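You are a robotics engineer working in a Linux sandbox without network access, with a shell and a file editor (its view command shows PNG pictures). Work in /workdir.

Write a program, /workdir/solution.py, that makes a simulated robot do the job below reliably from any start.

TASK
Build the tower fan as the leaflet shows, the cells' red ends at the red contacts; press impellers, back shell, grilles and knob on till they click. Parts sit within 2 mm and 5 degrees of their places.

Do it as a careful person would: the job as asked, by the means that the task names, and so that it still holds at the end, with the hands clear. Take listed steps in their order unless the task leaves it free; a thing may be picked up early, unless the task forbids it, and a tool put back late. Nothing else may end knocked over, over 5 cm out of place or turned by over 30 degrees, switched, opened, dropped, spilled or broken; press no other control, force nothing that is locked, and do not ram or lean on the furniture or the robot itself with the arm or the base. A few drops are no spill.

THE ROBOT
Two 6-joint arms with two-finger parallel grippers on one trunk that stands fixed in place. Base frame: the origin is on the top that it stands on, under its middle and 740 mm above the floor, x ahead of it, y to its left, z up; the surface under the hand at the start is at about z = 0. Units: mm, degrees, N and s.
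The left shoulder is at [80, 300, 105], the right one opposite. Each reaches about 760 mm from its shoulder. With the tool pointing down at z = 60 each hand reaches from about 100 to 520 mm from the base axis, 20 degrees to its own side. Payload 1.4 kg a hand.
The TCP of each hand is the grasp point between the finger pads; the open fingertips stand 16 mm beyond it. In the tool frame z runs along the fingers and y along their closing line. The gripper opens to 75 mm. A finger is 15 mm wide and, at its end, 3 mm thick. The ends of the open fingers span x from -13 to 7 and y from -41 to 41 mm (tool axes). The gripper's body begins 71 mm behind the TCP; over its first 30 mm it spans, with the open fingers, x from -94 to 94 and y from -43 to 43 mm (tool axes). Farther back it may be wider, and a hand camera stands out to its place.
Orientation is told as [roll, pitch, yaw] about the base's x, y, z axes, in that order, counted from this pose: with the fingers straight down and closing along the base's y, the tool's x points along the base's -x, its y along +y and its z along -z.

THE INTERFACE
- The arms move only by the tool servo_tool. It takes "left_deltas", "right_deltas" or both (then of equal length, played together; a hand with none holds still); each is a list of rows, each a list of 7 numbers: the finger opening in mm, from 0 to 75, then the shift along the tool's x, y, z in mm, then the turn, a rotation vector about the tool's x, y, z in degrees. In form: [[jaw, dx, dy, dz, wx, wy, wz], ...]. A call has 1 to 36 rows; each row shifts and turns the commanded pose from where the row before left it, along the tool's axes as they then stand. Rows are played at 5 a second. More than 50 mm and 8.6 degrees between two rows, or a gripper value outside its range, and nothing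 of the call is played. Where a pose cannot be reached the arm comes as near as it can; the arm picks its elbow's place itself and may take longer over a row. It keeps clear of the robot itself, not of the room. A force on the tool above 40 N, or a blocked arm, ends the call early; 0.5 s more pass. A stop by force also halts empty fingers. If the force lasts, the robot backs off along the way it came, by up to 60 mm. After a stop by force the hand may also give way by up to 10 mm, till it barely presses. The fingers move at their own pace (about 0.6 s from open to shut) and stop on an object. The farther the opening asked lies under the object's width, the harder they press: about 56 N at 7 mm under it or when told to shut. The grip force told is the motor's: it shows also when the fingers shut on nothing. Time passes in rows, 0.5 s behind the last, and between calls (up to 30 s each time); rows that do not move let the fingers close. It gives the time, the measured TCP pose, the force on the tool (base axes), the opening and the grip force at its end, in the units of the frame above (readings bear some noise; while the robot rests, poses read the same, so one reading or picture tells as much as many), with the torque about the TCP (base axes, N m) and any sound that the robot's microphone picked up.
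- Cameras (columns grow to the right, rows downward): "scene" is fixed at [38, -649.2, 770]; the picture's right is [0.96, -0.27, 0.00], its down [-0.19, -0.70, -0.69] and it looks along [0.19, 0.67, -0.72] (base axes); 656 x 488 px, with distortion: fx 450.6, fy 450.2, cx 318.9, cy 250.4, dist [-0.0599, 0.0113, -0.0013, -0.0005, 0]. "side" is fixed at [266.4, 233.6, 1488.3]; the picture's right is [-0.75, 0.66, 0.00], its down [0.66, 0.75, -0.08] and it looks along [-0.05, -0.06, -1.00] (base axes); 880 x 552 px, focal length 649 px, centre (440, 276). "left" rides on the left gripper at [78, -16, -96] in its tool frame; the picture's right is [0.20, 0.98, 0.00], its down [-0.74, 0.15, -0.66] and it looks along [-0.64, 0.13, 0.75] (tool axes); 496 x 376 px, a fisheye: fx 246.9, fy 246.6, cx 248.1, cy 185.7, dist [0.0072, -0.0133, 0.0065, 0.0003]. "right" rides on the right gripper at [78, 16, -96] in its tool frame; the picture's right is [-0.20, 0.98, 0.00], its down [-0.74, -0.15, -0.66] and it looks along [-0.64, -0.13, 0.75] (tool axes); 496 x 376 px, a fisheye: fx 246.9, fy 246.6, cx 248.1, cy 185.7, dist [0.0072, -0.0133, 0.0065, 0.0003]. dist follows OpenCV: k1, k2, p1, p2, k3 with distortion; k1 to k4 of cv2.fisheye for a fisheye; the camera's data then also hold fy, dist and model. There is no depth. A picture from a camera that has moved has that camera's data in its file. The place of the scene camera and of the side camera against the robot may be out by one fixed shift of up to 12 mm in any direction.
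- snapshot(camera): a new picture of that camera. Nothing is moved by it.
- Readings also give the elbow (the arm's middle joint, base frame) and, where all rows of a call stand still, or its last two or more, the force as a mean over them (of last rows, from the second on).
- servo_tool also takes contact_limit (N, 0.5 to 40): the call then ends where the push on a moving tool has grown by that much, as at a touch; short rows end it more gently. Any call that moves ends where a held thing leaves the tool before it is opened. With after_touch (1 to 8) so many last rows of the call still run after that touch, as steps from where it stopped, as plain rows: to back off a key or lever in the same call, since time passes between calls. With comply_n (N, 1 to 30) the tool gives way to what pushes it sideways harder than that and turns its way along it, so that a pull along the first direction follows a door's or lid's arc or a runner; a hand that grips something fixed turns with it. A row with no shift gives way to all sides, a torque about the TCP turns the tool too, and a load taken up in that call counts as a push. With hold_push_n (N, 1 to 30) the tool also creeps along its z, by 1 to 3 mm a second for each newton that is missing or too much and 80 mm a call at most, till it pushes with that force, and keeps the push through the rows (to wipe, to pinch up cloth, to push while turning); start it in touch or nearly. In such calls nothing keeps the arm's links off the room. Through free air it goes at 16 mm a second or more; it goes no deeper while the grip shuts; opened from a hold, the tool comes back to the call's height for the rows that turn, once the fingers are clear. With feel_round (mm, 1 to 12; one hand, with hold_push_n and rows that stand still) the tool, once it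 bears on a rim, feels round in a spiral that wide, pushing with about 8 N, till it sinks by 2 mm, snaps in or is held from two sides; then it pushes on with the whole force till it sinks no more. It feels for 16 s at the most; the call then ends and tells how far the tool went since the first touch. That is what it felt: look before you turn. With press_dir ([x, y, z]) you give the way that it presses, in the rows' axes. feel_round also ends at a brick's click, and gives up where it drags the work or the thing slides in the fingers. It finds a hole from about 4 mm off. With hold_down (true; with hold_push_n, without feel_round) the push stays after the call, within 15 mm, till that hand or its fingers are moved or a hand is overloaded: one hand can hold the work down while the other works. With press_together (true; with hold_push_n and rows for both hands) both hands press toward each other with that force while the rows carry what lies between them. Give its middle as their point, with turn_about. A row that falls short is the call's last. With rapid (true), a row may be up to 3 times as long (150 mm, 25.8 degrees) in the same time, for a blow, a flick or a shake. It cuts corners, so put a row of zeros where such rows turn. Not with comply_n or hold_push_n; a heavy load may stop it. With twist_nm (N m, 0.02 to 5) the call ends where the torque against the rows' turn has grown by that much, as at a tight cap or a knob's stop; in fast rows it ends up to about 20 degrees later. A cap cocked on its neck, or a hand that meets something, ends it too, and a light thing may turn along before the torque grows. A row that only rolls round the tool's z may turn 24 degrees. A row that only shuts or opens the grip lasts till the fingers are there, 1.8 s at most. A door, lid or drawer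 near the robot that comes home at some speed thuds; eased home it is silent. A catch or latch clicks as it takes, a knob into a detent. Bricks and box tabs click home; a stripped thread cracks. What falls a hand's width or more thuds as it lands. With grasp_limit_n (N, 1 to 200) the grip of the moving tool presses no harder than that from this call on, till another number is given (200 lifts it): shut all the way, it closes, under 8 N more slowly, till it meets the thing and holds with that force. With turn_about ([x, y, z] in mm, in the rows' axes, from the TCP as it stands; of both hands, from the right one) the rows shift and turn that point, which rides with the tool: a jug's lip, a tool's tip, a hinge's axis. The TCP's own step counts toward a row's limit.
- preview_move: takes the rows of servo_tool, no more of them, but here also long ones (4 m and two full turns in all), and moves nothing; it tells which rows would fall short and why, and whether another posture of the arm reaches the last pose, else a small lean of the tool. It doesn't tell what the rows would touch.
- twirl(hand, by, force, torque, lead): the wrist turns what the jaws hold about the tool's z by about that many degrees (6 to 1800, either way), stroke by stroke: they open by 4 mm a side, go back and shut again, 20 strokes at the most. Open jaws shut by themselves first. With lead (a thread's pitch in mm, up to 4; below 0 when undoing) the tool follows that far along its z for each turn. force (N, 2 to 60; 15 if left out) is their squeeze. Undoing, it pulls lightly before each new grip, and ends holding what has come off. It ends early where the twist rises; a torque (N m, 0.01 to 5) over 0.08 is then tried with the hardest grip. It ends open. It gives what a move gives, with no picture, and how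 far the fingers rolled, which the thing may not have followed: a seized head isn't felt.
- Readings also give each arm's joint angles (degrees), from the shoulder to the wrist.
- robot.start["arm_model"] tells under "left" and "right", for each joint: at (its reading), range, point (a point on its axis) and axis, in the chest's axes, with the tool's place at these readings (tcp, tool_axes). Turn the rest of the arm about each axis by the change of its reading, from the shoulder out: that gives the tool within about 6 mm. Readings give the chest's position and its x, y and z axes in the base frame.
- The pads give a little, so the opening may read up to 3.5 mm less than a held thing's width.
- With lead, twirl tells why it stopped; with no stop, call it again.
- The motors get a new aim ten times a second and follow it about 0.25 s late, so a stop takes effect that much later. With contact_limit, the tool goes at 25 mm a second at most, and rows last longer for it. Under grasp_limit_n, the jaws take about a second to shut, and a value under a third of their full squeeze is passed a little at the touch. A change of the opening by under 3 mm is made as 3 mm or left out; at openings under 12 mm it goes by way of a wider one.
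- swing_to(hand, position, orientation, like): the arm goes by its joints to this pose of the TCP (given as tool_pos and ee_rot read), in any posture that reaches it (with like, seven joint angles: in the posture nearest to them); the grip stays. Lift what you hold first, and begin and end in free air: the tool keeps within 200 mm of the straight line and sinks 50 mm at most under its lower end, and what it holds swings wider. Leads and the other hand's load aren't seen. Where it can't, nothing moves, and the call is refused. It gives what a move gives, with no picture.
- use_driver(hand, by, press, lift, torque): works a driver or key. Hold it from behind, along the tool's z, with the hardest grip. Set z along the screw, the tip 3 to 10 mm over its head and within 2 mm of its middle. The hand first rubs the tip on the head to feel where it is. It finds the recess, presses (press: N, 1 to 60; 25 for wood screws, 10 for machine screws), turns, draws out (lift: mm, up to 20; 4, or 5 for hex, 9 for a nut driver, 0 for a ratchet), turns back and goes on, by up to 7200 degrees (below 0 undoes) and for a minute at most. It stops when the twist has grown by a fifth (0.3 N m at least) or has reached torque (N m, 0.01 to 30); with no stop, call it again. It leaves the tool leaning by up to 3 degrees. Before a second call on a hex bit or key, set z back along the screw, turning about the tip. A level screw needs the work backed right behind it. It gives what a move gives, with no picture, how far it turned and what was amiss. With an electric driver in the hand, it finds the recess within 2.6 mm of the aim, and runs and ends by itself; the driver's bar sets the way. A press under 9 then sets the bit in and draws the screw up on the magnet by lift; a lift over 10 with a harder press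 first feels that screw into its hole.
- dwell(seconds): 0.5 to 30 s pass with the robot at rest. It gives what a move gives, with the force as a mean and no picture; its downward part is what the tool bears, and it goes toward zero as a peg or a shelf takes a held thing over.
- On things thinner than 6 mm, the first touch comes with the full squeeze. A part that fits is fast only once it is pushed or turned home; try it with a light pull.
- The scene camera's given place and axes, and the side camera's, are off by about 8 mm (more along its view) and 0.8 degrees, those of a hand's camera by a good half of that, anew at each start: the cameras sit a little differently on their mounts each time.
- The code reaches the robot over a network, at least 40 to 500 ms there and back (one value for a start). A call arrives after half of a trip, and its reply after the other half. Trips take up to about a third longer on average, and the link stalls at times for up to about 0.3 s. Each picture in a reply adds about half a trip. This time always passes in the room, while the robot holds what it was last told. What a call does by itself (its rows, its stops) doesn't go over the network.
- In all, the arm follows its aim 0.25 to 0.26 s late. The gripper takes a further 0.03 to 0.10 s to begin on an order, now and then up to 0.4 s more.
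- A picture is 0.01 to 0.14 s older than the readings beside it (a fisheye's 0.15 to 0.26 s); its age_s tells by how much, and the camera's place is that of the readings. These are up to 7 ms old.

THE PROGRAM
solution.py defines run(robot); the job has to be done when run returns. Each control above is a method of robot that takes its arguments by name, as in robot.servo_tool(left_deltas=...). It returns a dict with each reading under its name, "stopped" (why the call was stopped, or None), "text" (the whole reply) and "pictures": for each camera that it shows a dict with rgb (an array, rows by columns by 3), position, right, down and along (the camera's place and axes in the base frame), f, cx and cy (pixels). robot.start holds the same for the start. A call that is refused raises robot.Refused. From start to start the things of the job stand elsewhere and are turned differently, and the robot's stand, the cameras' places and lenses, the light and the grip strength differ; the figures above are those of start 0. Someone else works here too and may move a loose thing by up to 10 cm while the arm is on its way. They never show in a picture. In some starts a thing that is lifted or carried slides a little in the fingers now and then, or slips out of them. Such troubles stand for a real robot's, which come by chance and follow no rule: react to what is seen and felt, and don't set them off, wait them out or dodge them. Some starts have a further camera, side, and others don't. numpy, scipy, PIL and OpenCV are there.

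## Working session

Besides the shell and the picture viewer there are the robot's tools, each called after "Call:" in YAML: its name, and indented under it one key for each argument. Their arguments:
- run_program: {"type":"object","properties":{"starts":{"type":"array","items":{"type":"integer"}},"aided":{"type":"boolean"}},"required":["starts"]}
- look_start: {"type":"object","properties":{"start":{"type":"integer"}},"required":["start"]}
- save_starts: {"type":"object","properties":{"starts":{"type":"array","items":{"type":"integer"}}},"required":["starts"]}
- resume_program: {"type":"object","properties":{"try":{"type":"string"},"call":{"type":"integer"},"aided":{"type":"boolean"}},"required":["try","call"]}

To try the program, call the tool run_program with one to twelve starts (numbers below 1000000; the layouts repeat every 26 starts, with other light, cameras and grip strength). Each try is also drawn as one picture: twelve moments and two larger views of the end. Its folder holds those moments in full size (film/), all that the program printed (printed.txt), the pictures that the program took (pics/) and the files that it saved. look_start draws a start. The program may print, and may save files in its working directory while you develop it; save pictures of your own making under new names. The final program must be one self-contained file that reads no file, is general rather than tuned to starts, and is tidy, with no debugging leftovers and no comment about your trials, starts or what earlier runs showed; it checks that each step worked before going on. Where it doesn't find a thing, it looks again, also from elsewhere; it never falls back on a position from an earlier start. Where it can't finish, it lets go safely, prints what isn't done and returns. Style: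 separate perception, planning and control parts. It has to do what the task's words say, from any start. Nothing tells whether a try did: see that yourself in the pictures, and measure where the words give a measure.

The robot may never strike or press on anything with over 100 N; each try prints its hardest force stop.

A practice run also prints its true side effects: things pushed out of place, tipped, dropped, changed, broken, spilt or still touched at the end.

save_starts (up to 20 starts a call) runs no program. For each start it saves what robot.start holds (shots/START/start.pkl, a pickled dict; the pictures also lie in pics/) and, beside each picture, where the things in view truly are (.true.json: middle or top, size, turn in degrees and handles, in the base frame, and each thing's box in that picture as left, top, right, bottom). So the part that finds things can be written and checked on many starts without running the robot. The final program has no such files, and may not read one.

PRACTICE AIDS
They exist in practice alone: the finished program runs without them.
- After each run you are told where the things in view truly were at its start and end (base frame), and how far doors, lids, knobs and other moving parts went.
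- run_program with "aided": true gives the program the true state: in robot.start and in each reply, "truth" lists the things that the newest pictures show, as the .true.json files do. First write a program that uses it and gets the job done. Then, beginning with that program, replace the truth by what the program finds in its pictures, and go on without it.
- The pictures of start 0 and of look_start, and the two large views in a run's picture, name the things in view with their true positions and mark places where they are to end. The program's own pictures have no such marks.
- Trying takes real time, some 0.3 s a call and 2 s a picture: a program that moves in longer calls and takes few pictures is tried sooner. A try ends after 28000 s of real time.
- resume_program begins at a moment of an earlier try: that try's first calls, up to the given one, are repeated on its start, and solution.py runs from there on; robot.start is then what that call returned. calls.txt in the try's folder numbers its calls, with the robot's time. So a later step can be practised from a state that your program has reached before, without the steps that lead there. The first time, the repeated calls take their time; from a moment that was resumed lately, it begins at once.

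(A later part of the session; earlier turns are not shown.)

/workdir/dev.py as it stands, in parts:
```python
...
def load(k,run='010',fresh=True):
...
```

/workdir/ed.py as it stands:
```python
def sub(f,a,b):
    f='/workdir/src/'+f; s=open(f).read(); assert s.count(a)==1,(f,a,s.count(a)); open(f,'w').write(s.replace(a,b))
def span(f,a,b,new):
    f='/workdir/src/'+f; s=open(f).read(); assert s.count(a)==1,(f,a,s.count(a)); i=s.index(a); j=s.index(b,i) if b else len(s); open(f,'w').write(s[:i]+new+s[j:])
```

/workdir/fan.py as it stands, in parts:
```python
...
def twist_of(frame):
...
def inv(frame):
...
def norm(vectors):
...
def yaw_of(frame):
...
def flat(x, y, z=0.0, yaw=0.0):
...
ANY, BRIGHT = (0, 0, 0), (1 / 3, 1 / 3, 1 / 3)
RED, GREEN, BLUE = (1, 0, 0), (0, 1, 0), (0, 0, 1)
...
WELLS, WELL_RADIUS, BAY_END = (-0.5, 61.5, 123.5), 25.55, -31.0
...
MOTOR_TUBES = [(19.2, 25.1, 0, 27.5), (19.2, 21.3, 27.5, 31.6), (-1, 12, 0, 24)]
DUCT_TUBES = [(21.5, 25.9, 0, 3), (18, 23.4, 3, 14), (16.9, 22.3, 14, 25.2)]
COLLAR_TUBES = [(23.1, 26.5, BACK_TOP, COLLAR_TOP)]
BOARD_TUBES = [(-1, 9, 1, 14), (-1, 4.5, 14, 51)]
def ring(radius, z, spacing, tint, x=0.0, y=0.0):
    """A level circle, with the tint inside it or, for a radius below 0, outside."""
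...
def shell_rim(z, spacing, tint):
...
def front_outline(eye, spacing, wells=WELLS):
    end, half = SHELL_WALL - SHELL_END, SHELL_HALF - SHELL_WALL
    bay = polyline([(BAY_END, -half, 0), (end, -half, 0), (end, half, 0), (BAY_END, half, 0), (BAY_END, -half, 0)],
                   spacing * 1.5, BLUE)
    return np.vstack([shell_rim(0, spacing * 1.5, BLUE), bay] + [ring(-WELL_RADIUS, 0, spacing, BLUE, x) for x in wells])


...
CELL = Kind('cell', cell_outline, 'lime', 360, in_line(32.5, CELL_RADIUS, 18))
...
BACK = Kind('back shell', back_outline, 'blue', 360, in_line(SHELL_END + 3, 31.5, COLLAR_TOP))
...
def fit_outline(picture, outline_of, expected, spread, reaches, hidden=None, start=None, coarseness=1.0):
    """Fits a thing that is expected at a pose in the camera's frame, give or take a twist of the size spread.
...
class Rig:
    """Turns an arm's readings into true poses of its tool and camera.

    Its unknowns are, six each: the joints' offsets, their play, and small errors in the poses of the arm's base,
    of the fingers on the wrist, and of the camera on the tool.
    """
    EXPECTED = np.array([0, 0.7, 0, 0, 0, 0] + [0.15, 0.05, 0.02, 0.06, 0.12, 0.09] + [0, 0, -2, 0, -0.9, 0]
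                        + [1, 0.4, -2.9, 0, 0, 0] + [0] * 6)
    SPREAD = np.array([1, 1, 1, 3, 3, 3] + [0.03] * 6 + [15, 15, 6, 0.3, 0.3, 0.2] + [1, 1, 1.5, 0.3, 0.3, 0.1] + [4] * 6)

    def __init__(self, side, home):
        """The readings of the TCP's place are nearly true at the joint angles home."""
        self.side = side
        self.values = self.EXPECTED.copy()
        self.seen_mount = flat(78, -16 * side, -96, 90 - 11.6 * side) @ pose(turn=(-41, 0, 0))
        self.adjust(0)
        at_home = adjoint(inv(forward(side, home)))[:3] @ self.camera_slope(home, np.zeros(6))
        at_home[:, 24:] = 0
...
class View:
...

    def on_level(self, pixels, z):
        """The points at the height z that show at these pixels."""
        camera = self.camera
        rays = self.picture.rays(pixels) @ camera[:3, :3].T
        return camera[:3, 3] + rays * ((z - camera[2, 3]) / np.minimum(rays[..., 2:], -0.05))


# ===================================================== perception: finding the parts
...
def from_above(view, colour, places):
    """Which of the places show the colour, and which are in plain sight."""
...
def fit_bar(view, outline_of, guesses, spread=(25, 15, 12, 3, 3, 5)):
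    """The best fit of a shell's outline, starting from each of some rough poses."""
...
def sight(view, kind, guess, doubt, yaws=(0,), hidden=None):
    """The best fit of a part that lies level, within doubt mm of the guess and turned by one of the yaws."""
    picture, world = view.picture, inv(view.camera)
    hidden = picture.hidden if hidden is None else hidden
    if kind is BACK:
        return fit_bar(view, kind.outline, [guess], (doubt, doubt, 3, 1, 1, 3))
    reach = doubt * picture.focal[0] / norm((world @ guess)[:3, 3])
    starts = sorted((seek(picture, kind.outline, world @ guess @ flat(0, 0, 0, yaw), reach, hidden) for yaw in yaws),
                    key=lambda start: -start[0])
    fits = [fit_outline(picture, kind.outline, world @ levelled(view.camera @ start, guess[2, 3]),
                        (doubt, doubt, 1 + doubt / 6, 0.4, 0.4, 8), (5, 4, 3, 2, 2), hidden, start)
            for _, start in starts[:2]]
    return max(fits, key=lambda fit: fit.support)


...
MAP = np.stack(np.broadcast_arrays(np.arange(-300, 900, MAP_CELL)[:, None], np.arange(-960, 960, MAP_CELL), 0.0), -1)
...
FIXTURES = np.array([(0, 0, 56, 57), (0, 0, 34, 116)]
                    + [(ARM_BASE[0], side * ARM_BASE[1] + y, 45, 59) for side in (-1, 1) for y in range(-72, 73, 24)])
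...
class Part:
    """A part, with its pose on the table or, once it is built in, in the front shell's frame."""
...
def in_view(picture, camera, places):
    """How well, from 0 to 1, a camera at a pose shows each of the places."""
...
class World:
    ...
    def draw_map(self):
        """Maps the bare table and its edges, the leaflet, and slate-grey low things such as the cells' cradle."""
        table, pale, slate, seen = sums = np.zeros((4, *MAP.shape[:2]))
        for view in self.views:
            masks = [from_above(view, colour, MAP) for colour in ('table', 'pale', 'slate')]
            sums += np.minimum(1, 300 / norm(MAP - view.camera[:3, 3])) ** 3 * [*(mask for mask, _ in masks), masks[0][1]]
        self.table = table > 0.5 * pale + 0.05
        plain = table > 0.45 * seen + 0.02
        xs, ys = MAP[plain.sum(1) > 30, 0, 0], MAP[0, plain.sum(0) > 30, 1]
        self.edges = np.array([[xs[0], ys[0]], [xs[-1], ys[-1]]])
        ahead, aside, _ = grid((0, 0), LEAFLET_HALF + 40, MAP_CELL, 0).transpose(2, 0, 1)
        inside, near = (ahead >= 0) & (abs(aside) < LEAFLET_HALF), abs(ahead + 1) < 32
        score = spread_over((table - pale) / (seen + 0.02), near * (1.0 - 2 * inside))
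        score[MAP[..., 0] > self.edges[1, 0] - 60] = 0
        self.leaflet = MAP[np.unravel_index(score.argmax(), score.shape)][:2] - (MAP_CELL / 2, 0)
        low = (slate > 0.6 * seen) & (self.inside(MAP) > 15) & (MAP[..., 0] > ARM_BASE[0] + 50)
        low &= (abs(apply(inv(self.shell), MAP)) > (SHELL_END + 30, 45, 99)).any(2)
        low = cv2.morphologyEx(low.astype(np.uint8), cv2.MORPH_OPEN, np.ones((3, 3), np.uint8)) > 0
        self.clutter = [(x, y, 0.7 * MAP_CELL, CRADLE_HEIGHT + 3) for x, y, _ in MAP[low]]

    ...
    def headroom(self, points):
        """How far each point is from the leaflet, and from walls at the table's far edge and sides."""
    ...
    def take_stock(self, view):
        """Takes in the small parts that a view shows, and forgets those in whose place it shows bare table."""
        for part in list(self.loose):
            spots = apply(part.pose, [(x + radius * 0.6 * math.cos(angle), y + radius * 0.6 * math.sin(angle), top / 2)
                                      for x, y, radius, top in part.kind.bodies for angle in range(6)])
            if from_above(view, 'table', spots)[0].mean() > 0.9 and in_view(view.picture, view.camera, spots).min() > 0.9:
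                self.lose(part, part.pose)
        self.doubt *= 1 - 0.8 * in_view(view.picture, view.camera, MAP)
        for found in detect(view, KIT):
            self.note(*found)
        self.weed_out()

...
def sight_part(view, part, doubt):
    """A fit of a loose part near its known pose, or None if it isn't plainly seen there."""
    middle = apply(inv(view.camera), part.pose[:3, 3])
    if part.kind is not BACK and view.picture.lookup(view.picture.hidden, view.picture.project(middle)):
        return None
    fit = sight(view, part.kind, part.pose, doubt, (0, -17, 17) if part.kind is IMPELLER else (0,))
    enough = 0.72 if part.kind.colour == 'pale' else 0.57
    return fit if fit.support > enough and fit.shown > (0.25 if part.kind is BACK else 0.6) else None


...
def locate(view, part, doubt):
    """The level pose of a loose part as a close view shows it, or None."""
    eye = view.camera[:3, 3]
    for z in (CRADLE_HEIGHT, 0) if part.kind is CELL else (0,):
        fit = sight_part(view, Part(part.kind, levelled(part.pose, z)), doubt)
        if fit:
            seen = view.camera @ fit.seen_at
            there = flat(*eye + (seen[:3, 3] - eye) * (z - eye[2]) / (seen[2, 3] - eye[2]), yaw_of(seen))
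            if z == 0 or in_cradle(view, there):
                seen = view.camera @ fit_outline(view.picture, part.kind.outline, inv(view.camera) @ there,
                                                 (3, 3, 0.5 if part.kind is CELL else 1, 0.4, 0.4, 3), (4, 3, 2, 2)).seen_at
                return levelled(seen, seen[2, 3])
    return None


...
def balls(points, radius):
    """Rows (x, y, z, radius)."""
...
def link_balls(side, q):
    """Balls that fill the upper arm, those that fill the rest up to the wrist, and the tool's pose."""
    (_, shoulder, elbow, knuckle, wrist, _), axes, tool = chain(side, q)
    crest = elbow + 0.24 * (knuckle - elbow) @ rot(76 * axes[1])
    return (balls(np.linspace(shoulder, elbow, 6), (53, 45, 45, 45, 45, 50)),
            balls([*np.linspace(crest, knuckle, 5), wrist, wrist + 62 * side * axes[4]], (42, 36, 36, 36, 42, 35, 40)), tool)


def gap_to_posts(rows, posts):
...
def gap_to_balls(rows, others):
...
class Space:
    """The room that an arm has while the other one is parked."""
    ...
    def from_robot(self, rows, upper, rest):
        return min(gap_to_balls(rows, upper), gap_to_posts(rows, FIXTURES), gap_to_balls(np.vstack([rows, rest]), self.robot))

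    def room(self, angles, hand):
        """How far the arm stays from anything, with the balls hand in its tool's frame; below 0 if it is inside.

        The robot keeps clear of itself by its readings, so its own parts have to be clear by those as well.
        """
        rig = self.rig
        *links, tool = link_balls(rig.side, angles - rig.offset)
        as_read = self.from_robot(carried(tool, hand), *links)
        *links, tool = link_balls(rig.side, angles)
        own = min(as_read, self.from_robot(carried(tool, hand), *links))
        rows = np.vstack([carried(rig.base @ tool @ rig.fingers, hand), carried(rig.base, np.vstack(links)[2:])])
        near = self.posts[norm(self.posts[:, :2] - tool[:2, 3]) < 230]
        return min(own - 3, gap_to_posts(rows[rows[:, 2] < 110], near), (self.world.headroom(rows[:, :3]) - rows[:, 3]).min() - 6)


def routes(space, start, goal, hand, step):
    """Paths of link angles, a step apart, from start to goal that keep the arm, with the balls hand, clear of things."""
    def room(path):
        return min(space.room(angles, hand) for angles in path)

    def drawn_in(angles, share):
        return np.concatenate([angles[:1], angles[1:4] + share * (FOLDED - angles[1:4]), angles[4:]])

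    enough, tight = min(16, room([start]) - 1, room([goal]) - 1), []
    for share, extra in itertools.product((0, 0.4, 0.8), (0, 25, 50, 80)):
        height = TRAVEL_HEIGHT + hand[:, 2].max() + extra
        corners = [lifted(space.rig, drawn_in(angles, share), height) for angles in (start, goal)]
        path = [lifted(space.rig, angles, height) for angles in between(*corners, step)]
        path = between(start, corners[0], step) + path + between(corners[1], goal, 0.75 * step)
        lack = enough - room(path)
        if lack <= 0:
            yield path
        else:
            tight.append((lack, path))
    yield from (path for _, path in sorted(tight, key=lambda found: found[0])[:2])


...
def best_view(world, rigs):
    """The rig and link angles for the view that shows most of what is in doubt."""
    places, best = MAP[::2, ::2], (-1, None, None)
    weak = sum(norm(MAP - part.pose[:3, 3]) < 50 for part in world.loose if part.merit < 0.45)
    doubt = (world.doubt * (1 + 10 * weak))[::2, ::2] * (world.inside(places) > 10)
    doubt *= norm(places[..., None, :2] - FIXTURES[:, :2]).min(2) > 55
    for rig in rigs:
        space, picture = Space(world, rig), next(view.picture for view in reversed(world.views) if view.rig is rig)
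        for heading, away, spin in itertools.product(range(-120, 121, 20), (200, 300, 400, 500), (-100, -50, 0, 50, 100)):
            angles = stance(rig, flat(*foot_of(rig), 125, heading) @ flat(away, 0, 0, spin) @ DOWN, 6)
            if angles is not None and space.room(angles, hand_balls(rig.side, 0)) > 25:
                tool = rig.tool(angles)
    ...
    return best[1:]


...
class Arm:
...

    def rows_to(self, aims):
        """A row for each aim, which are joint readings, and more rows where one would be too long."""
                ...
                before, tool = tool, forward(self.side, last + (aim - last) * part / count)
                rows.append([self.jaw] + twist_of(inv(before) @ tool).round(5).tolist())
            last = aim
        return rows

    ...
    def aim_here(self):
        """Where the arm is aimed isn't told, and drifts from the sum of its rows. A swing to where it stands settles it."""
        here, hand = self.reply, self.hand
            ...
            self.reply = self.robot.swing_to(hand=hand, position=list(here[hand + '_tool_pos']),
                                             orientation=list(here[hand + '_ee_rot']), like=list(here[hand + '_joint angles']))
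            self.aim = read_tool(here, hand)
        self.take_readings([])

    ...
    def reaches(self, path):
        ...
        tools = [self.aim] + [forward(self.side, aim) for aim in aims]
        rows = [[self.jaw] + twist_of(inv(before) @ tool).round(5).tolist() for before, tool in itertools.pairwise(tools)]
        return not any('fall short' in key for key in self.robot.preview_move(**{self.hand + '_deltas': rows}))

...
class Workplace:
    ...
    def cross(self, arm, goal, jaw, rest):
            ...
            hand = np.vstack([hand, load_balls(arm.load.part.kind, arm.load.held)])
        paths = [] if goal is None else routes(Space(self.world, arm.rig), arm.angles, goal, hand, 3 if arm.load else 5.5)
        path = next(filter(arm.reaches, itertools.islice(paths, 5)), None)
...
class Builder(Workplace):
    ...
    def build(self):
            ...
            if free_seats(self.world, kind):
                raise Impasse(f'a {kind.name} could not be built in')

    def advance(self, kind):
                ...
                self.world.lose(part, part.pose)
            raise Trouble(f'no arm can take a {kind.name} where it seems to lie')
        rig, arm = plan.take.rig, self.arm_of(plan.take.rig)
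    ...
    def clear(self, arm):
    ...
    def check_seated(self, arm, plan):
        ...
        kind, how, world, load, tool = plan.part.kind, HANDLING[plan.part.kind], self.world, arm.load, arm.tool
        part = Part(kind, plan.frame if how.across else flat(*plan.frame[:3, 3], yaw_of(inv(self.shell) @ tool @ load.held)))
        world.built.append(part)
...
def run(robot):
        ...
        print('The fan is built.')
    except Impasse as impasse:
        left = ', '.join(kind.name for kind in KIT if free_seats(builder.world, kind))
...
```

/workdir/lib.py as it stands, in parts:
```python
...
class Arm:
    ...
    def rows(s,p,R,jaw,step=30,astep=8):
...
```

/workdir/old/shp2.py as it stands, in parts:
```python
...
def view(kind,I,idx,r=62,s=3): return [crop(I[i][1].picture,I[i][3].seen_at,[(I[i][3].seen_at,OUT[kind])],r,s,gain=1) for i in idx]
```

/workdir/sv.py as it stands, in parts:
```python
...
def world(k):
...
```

```bash
cd /workdir && cp -r src src_bak_025 && cat > t.py <<'E'
from ed import *
sub('g_find.py','''    if kind is BACK:
        return fit_bar(view, kind.outline, [guess], (doubt, doubt, 3, 1, 1, 3))
''','''    if kind is BACK:                                    # its outline fits fairly well when it is one hole out, too
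        pitch = WELLS[1] - WELLS[0]
        return fit_bar(view, kind.outline, [guess @ flat(x, 0) for x in (0, -pitch, pitch)], (doubt, doubt, 3, 1, 1, 3))
''')
sub('h_world.py',"enough = 0.72 if part.kind.colour == 'pale' else 0.57","enough = 0.72 if part.kind.colour in ('pale', 'blue') else 0.57")
sub('n_job.py',"f'a {kind.name} could not be built in'","f'the {kind.name} could not be built in'")
sub('n_job.py',"f'no arm can take a {kind.name} where","f'no arm can take the {kind.name} where")
sub('n_job.py',"except Impasse as impasse:","except (Impasse, robot.Refused) as impasse:")
E
python3 t.py && ./build.sh && awk 'length>120{print FILENAME":"FNR": "length}' src/*.py; python3 - <<'E'
import ast,re,collections
s=open('/workdir/fan.py').read(); t=ast.parse(s)
names=collections.Counter(re.findall(r'[A-Za-z_]\w*',s))
for n in ast.walk(t):
    if isinstance(n,(ast.FunctionDef,ast.ClassDef)) and names[n.name]==1: print('unused def',n.name)
    if isinstance(n,ast.Name) and isinstance(n.ctx,ast.Store) and names[n.id]==1: print('unused',n.id,n.lineno)
    if isinstance(n,ast.Attribute) and isinstance(n.ctx,ast.Store) and names[n.attr]==1: print('unused attr',n.attr)
for f in ast.walk(t):
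    if isinstance(f,ast.FunctionDef):
        used={n.id for n in ast.walk(f) if isinstance(n,ast.Name) and isinstance(n.ctx,ast.Load)}
        for a in f.args.args:
            if a.arg not in used and a.arg!='self': print('unused arg',f.name,a.arg)
        for n in ast.walk(f):
            if isinstance(n,ast.Name) and isinstance(n.ctx,ast.Store) and n.id not in used and n.id!='_': print('unused local',f.name,n.id)
E
cat src/c_pic.py; sed -n 30,60p src/d_shapes.py
```

```text
src/d_shapes.py:93: 121
src/f_rig.py:11: 122
src/h_world.py:67: 122
src/h_world.py:112: 122
src/h_world.py:196: 124
src/k_plan.py:97: 125
src/k_plan.py:133: 126
src/k_plan.py:147: 130
src/k_plan.py:151: 121
src/k_plan.py:189: 122
src/m_arm.py:74: 124
src/m_arm.py:78: 127
src/m_arm.py:107: 122
src/n_job.py:33: 122
src/n_job.py:389: 125
unused DUCT_TUBES 310
unused def on_level
unused BRIGHT 242
unused GREEN 243
unused arg front_outline eye
unused local draw_map sums
unused local draw_map sums
# ================================================== perception: pictures and edges

class Picture:
    """One picture of a hand's fisheye camera, with the readings that belong to it."""

    def __init__(self, data, jaw):
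        self.rgb = cv2.GaussianBlur(data['rgb'].astype(np.float32), (0, 0), 0.6)
        self.focal = np.array([data['f'], data.get('fy', data['f'])])
        self.centre = np.array([data['cx'], data['cy']])
        self.bend = np.array([*data['dist'][::-1], 1.0])
        self.size = np.array(self.rgb.shape[1::-1])
        self.jaw = jaw
        self.hidden = np.ones(self.rgb.shape[:2], np.uint8)
        cv2.circle(self.hidden, tuple(self.centre.astype(int)), int(1.08 * self.focal[0]), 0, -1)
        self.hidden[:3] = self.hidden[-3:] = self.hidden[:, :3] = self.hidden[:, -3:] = 1

    def project(self, points):
        """Pixels of points that are given in the camera's frame."""
        off = np.hypot(points[..., 0], points[..., 1]) + 1e-9
        angle = np.arctan2(off, points[..., 2])
        scale = angle * np.polyval(self.bend, np.minimum(angle, 1.3) ** 2) / off
        return points[..., :2] * scale[..., None] * self.focal + self.centre

    def rays(self, pixels):
        plane = (np.asarray(pixels, float) - self.centre) / self.focal
        angle = off = norm(plane) + 1e-9
        for _ in range(3):
            angle = off / np.polyval(self.bend, angle ** 2)
        return np.concatenate([plane * (np.sin(angle) / off)[..., None], np.cos(angle)[..., None]], -1)

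    def lookup(self, image, pixels):
        at = np.clip(np.rint(pixels), 0, self.size - 1).astype(int)
        return image[at[..., 1], at[..., 0]]

    def sample(self, pixels):
        return cv2.remap(self.rgb, pixels.astype(np.float32), None, cv2.INTER_LINEAR, borderMode=cv2.BORDER_REPLICATE)

    def cover(self, mask, points, margin):
        """Marks in the mask the hull of points that are given in the camera's frame."""
        hull = cv2.convexHull(np.rint(self.project(points)).astype(np.int32))
        cv2.fillConvexPoly(mask, hull, 1)
        if margin:
            cv2.polylines(mask, [hull], True, 1, 2 * margin)

    def find_edges(self, pixels, normals, tint, reach):
        """How far along each normal the nearest good edge lies, and its strength.

        The tint of an edge is the way that the colour changes along its normal; zeros stand for any change.
        """
        steps = np.arange(-reach - 1, reach + 1.1, 0.5)
        line = pixels[:, None] + steps[:, None] * normals[:, None]
        aside = normals[:, None, ::-1] * (1, -1)
        profile = (self.sample(line - aside) + self.sample(line) + self.sample(line + aside)) / 3
        change = profile[:, 2:] - profile[:, :-2]
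        slope = np.where(tint.any(1)[:, None], (change * tint[:, None]).sum(2), norm(change) / math.sqrt(3))
        before, middle, after = slope[:, :-2], slope[:, 1:-1], slope[:, 2:]
        steps = steps[2:-2]
        merit = np.where((middle >= before) & (middle > after), middle * np.exp(-0.5 * (steps / reach) ** 2), 0)
        pick = np.arange(len(pixels)), merit.argmax(1)
        before, middle, after = before[pick], middle[pick], after[pick]
        offset = steps[pick[1]] + 0.25 * (before - after) / np.minimum(before - 2 * middle + after, -1e-6)
        found = merit[pick] > 0
        return np.where(found, offset, 0), np.where(found, middle, 0)


# An outline is an array with a row for each point of a thing's edges: the point, the edge's direction, and its
# tint, which is how the colour on the edge's left differs from that on its right.
ANY, BRIGHT = (0, 0, 0), (1 / 3, 1 / 3, 1 / 3)
RED, GREEN, BLUE = (1, 0, 0), (0, 1, 0), (0, 0, 1)


def edge_rows(points, directions, tint):
    return np.hstack([points, np.broadcast_to(directions, points.shape), np.broadcast_to(tint, points.shape)])


def polyline(corners, spacing, tint):
    rows = []
    for start, end in itertools.pairwise(np.array(corners, float)):
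        length = norm(end - start)
        count = max(1, round(length / spacing))
        rows.append(edge_rows(start + np.outer((np.arange(count) + 0.5) / count, end - start),
                              (end - start) / length, tint))
    return np.vstack(rows)


def arc(centre, radius, spacing, tint, start=0.0, end=360.0):
    """A level arc; seen from above, its inside is on the left when the angle grows."""
    count = max(1, round(abs(end - start) * RAD * radius / spacing))
    angle = (start + (end - start) * (np.arange(count) + 0.5) / count) * RAD
    x, y, z = np.cos(angle), np.sin(angle), np.zeros(count)
    return edge_rows(centre + radius * np.stack([x, y, z], 1), np.sign(end - start) * np.stack([-y, x, z], 1), tint)


def match_outline(picture, outline, seen_at, reach, hidden):
    """Matches an outline, whose pose in the camera's frame is seen_at, with the picture's edges.

    Gives for each point in view: how far off its edge lies, the edge's strength, and how the point moves
    across the edge with a twist of the thing.
    """
    points = apply(seen_at, outline[:, :3])
    pixels = picture.project(points)
    shown = picture.lookup(hidden, pixels) == 0
    outline, points, pixels = outline[shown], points[shown], pixels[shown]
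    if not len(outline):
        return np.zeros(0), np.zeros(0), np.zeros((0, 6))
    drift = (picture.project(points[:, None] + 0.01 * seen_at[:3, :3].T) - pixels[:, None]) / 0.01
    along = (outline[:, 3:6, None] * drift).sum(1)
    normals = along[:, ::-1] * (1, -1) / (norm(along)[:, None] + 1e-9)
    offset, strength = picture.find_edges(pixels, normals, outline[:, 6:], reach)
    slope = (drift * normals[:, None]).sum(2)
    return offset, strength, np.hstack([slope, np.cross(outline[:, :3], slope) * RAD])


def edge_weights(offset, strength, reach):
    """Weak and far edges count little."""
    spread = max(0.45, reach / 3.5)
    return np.clip(strength / 6 - 0.3, 0, 1) / (spread ** 2 + offset ** 2) * (abs(offset) < 4 * spread)



def flanks(eye, radius, low, high, spacing, tint, foot=True):
    """The two sides of an upright cylinder, and the near part of its foot."""
    away = math.hypot(eye[0], eye[1])
    if away < radius * 1.15:
        return np.zeros((0, 9))
    heading, half = bearing(eye), math.acos(radius / away) / RAD
    first, last = (radius * rot((0, 0, heading + turn))[:2, 0] for turn in (-half, half))
    rows = [polyline([(*first, high), (*first, low)], spacing * 1.5, tint),
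            polyline([(*last, low), (*last, high)], spacing * 1.5, tint)]
    if foot:
        rows.append(arc((0, 0, low), radius, spacing, tint, heading - half, heading + half))
    return np.vstack(rows)


def placed(frame, outline):
    return np.hstack([apply(frame, outline[:, :3]), outline[:, 3:6] @ frame[:3, :3].T, outline[:, 6:]])


def in_sight(outline, eye, tubes, frame=np.eye(4)):
    """The outline without the points that tubes, which stand in the frame, hide from the eye."""
    points = apply(inv(frame), outline[:, :3])
    ray = apply(inv(frame), eye) - points
    nearest = -(points[:, :2] * ray[:, :2]).sum(1) / ((ray[:, :2] ** 2).sum(1) + 1e-9)
    hidden = np.zeros(len(points), bool)
    for inner, outer, low, high in tubes:
        first, last = np.sort(np.clip((np.array([[low], [high]]) - points[:, 2]) / (ray[:, 2] + 1e-9), 0, 1), 0)
        *ends, least = (norm(points[:, :2] + part[:, None] * ray[:, :2])
                        for part in (first, last, np.clip(nearest, first, last)))
        hidden |= (last > first + 1e-3) & (least < outer - 0.4) & (np.maximum(*ends) > inner + 0.4)
    return outline[~hidden]
```

```bash
cd /workdir && cat > t.py <<'E'
from ed import *
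sub('d_shapes.py',"DUCT_TUBES = [(21.5, 25.9, 0, 3), (18, 23.4, 3, 14), (16.9, 22.3, 14, 25.2)]\n","")
sub('c_pic.py',"ANY, BRIGHT = (0, 0, 0), (1 / 3, 1 / 3, 1 / 3)\nRED, GREEN, BLUE = (1, 0, 0), (0, 1, 0), (0, 0, 1)","ANY, RED, BLUE = (0, 0, 0), (1, 0, 0), (0, 0, 1)")
sub('f_rig.py','''

    def on_level(self, pixels, z):
        """The points at the height z that show at these pixels."""
        camera = self.camera
        rays = self.picture.rays(pixels) @ camera[:3, :3].T
        return camera[:3, 3] + rays * ((z - camera[2, 3]) / np.minimum(rays[..., 2:], -0.05))''','')
sub('d_shapes.py',"    return np.vstack([shell_rim(0, spacing * 1.5, BLUE), bay] + [ring(-WELL_RADIUS, 0, spacing, BLUE, x) for x in wells])",
"    rings = [ring(-WELL_RADIUS, 0, spacing, BLUE, x) for x in wells]\n    return np.vstack([shell_rim(0, spacing * 1.5, BLUE), bay] + rings)")
sub('f_rig.py',"    SPREAD = np.array([1, 1, 1, 3, 3, 3] + [0.03] * 6 + [15, 15, 6, 0.3, 0.3, 0.2] + [1, 1, 1.5, 0.3, 0.3, 0.1] + [4] * 6)",
"    SPREAD = np.array([1, 1, 1, 3, 3, 3] + [0.03] * 6 + [15, 15, 6, 0.3, 0.3, 0.2]\n                      + [1, 1, 1.5, 0.3, 0.3, 0.1] + [4] * 6)")
sub('h_world.py',"            sums += np.minimum(1, 300 / norm(MAP - view.camera[:3, 3])) ** 3 * [*(mask for mask, _ in masks), masks[0][1]]",
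"            nearness = np.minimum(1, 300 / norm(MAP - view.camera[:3, 3])) ** 3\n            sums += nearness * [*(mask for mask, _ in masks), masks[0][1]]")
sub('h_world.py',"            if from_above(view, 'table', spots)[0].mean() > 0.9 and in_view(view.picture, view.camera, spots).min() > 0.9:",
"            bare = from_above(view, 'table', spots)[0].mean()\n            if bare > 0.9 and in_view(view.picture, view.camera, spots).min() > 0.9:")
sub('h_world.py','''                seen = view.camera @ fit_outline(view.picture, part.kind.outline, inv(view.camera) @ there,
                                                 (3, 3, 0.5 if part.kind is CELL else 1, 0.4, 0.4, 3), (4, 3, 2, 2)).seen_at
''','''                spread = (3, 3, 0.5 if part.kind is CELL else 1, 0.4, 0.4, 3)
                fit = fit_outline(view.picture, part.kind.outline, inv(view.camera) @ there, spread, (4, 3, 2, 2))
                seen = view.camera @ fit.seen_at
''')
sub('k_plan.py','''    return (balls(np.linspace(shoulder, elbow, 6), (53, 45, 45, 45, 45, 50)),
            balls([*np.linspace(crest, knuckle, 5), wrist, wrist + 62 * side * axes[4]], (42, 36, 36, 36, 42, 35, 40)), tool)
''','''    upper = balls(np.linspace(shoulder, elbow, 6), (53, 45, 45, 45, 45, 50))
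    rest = balls([*np.linspace(crest, knuckle, 5), wrist, wrist + 62 * side * axes[4]], (42, 36, 36, 36, 42, 35, 40))
    return upper, rest, tool
''')
sub('k_plan.py','''        return min(gap_to_balls(rows, upper), gap_to_posts(rows, FIXTURES), gap_to_balls(np.vstack([rows, rest]), self.robot))
''','''        return min(gap_to_balls(rows, upper), gap_to_posts(rows, FIXTURES),
                   gap_to_balls(np.vstack([rows, rest]), self.robot))
''')
sub('k_plan.py','''        return min(own - 3, gap_to_posts(rows[rows[:, 2] < 110], near), (self.world.headroom(rows[:, :3]) - rows[:, 3]).min() - 6)
''','''        to_walls = (self.world.headroom(rows[:, :3]) - rows[:, 3]).min()
        return min(own - 3, gap_to_posts(rows[rows[:, 2] < 110], near), to_walls - 6)
''')
sub('k_plan.py','"""Paths of link angles, a step apart, from start to goal that keep the arm, with the balls hand, clear of things."""','"""Paths of link angles, a step apart, from start to goal. They keep the arm and the balls hand clear."""')
sub('k_plan.py',"        for heading, away, spin in itertools.product(range(-120, 121, 20), (200, 300, 400, 500), (-100, -50, 0, 50, 100)):",
"        for heading, away, spin in itertools.product(range(-120, 121, 20), range(200, 501, 100), range(-100, 101, 50)):")
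sub('m_arm.py','"""Where the arm is aimed isn\'t told, and drifts from the sum of its rows. A swing to where it stands settles it."""','"""The arm\'s aim isn\'t told, and drifts from the sum of its rows. A swing to where it stands settles it."""')
sub('m_arm.py','''                                             orientation=list(here[hand + '_ee_rot']), like=list(here[hand + '_joint angles']))''',
'''                                             orientation=list(here[hand + '_ee_rot']),
                                             like=list(here[hand + '_joint angles']))''')
sub('m_arm.py',"        rows = [[self.jaw] + twist_of(inv(before) @ tool).round(5).tolist() for before, tool in itertools.pairwise(tools)]",
"        rows = [self.row(before, tool) for before, tool in itertools.pairwise(tools)]")
sub('m_arm.py',"                rows.append([self.jaw] + twist_of(inv(before) @ tool).round(5).tolist())","                rows.append(self.row(before, tool))")
sub('m_arm.py',"    def rows_to(self, aims):","    def row(self, before, tool):\n        return [self.jaw] + twist_of(inv(before) @ tool).round(5).tolist()\n\n    def rows_to(self, aims):")
sub('n_job.py',"        paths = [] if goal is None else routes(Space(self.world, arm.rig), arm.angles, goal, hand, 3 if arm.load else 5.5)",
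"        step = 3 if arm.load else 5.5\n        paths = [] if goal is None else routes(Space(self.world, arm.rig), arm.angles, goal, hand, step)")
sub('n_job.py',"        part = Part(kind, plan.frame if how.across else flat(*plan.frame[:3, 3], yaw_of(inv(self.shell) @ tool @ load.held)))",
"        yaw = yaw_of(plan.frame if how.across else inv(self.shell) @ tool @ load.held)\n        part = Part(kind, flat(*plan.frame[:3, 3], yaw))")
E
python3 t.py && ./build.sh && awk 'length>120{print FILENAME":"FNR": "length}' src/*.py; grep -n "GREEN\|BRIGHT\|on_level" ex.py dev.py fan.py; tail -c 300 src/f_rig.py | cat -A | tail -6; grep -n "^# ===" fan.py; cp fan.py solution.py
```

```text
$
    @property$
    def camera(self):$
        return self.rig.camera(self.q, self.way)$
$
$
32:# ======================================================================= geometry
100:# ===================================================================== kinematics
175:# ================================================== perception: pictures and edges
293:# ================================================== perception: shapes of the parts
486:# ============================================================ perception: fitting
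595:# ======================================================= perception: self-calibration
694:# ===================================================== perception: finding the parts
842:# ===================================================== perception: the model of the room
1143:# ============================================================== planning: motions
1343:# ======================================================= planning: grasps and seats
1581:# ================================================================ control: one arm
1802:# ================================================= control: moving and looking about
1929:# ================================================================== control: the job
```

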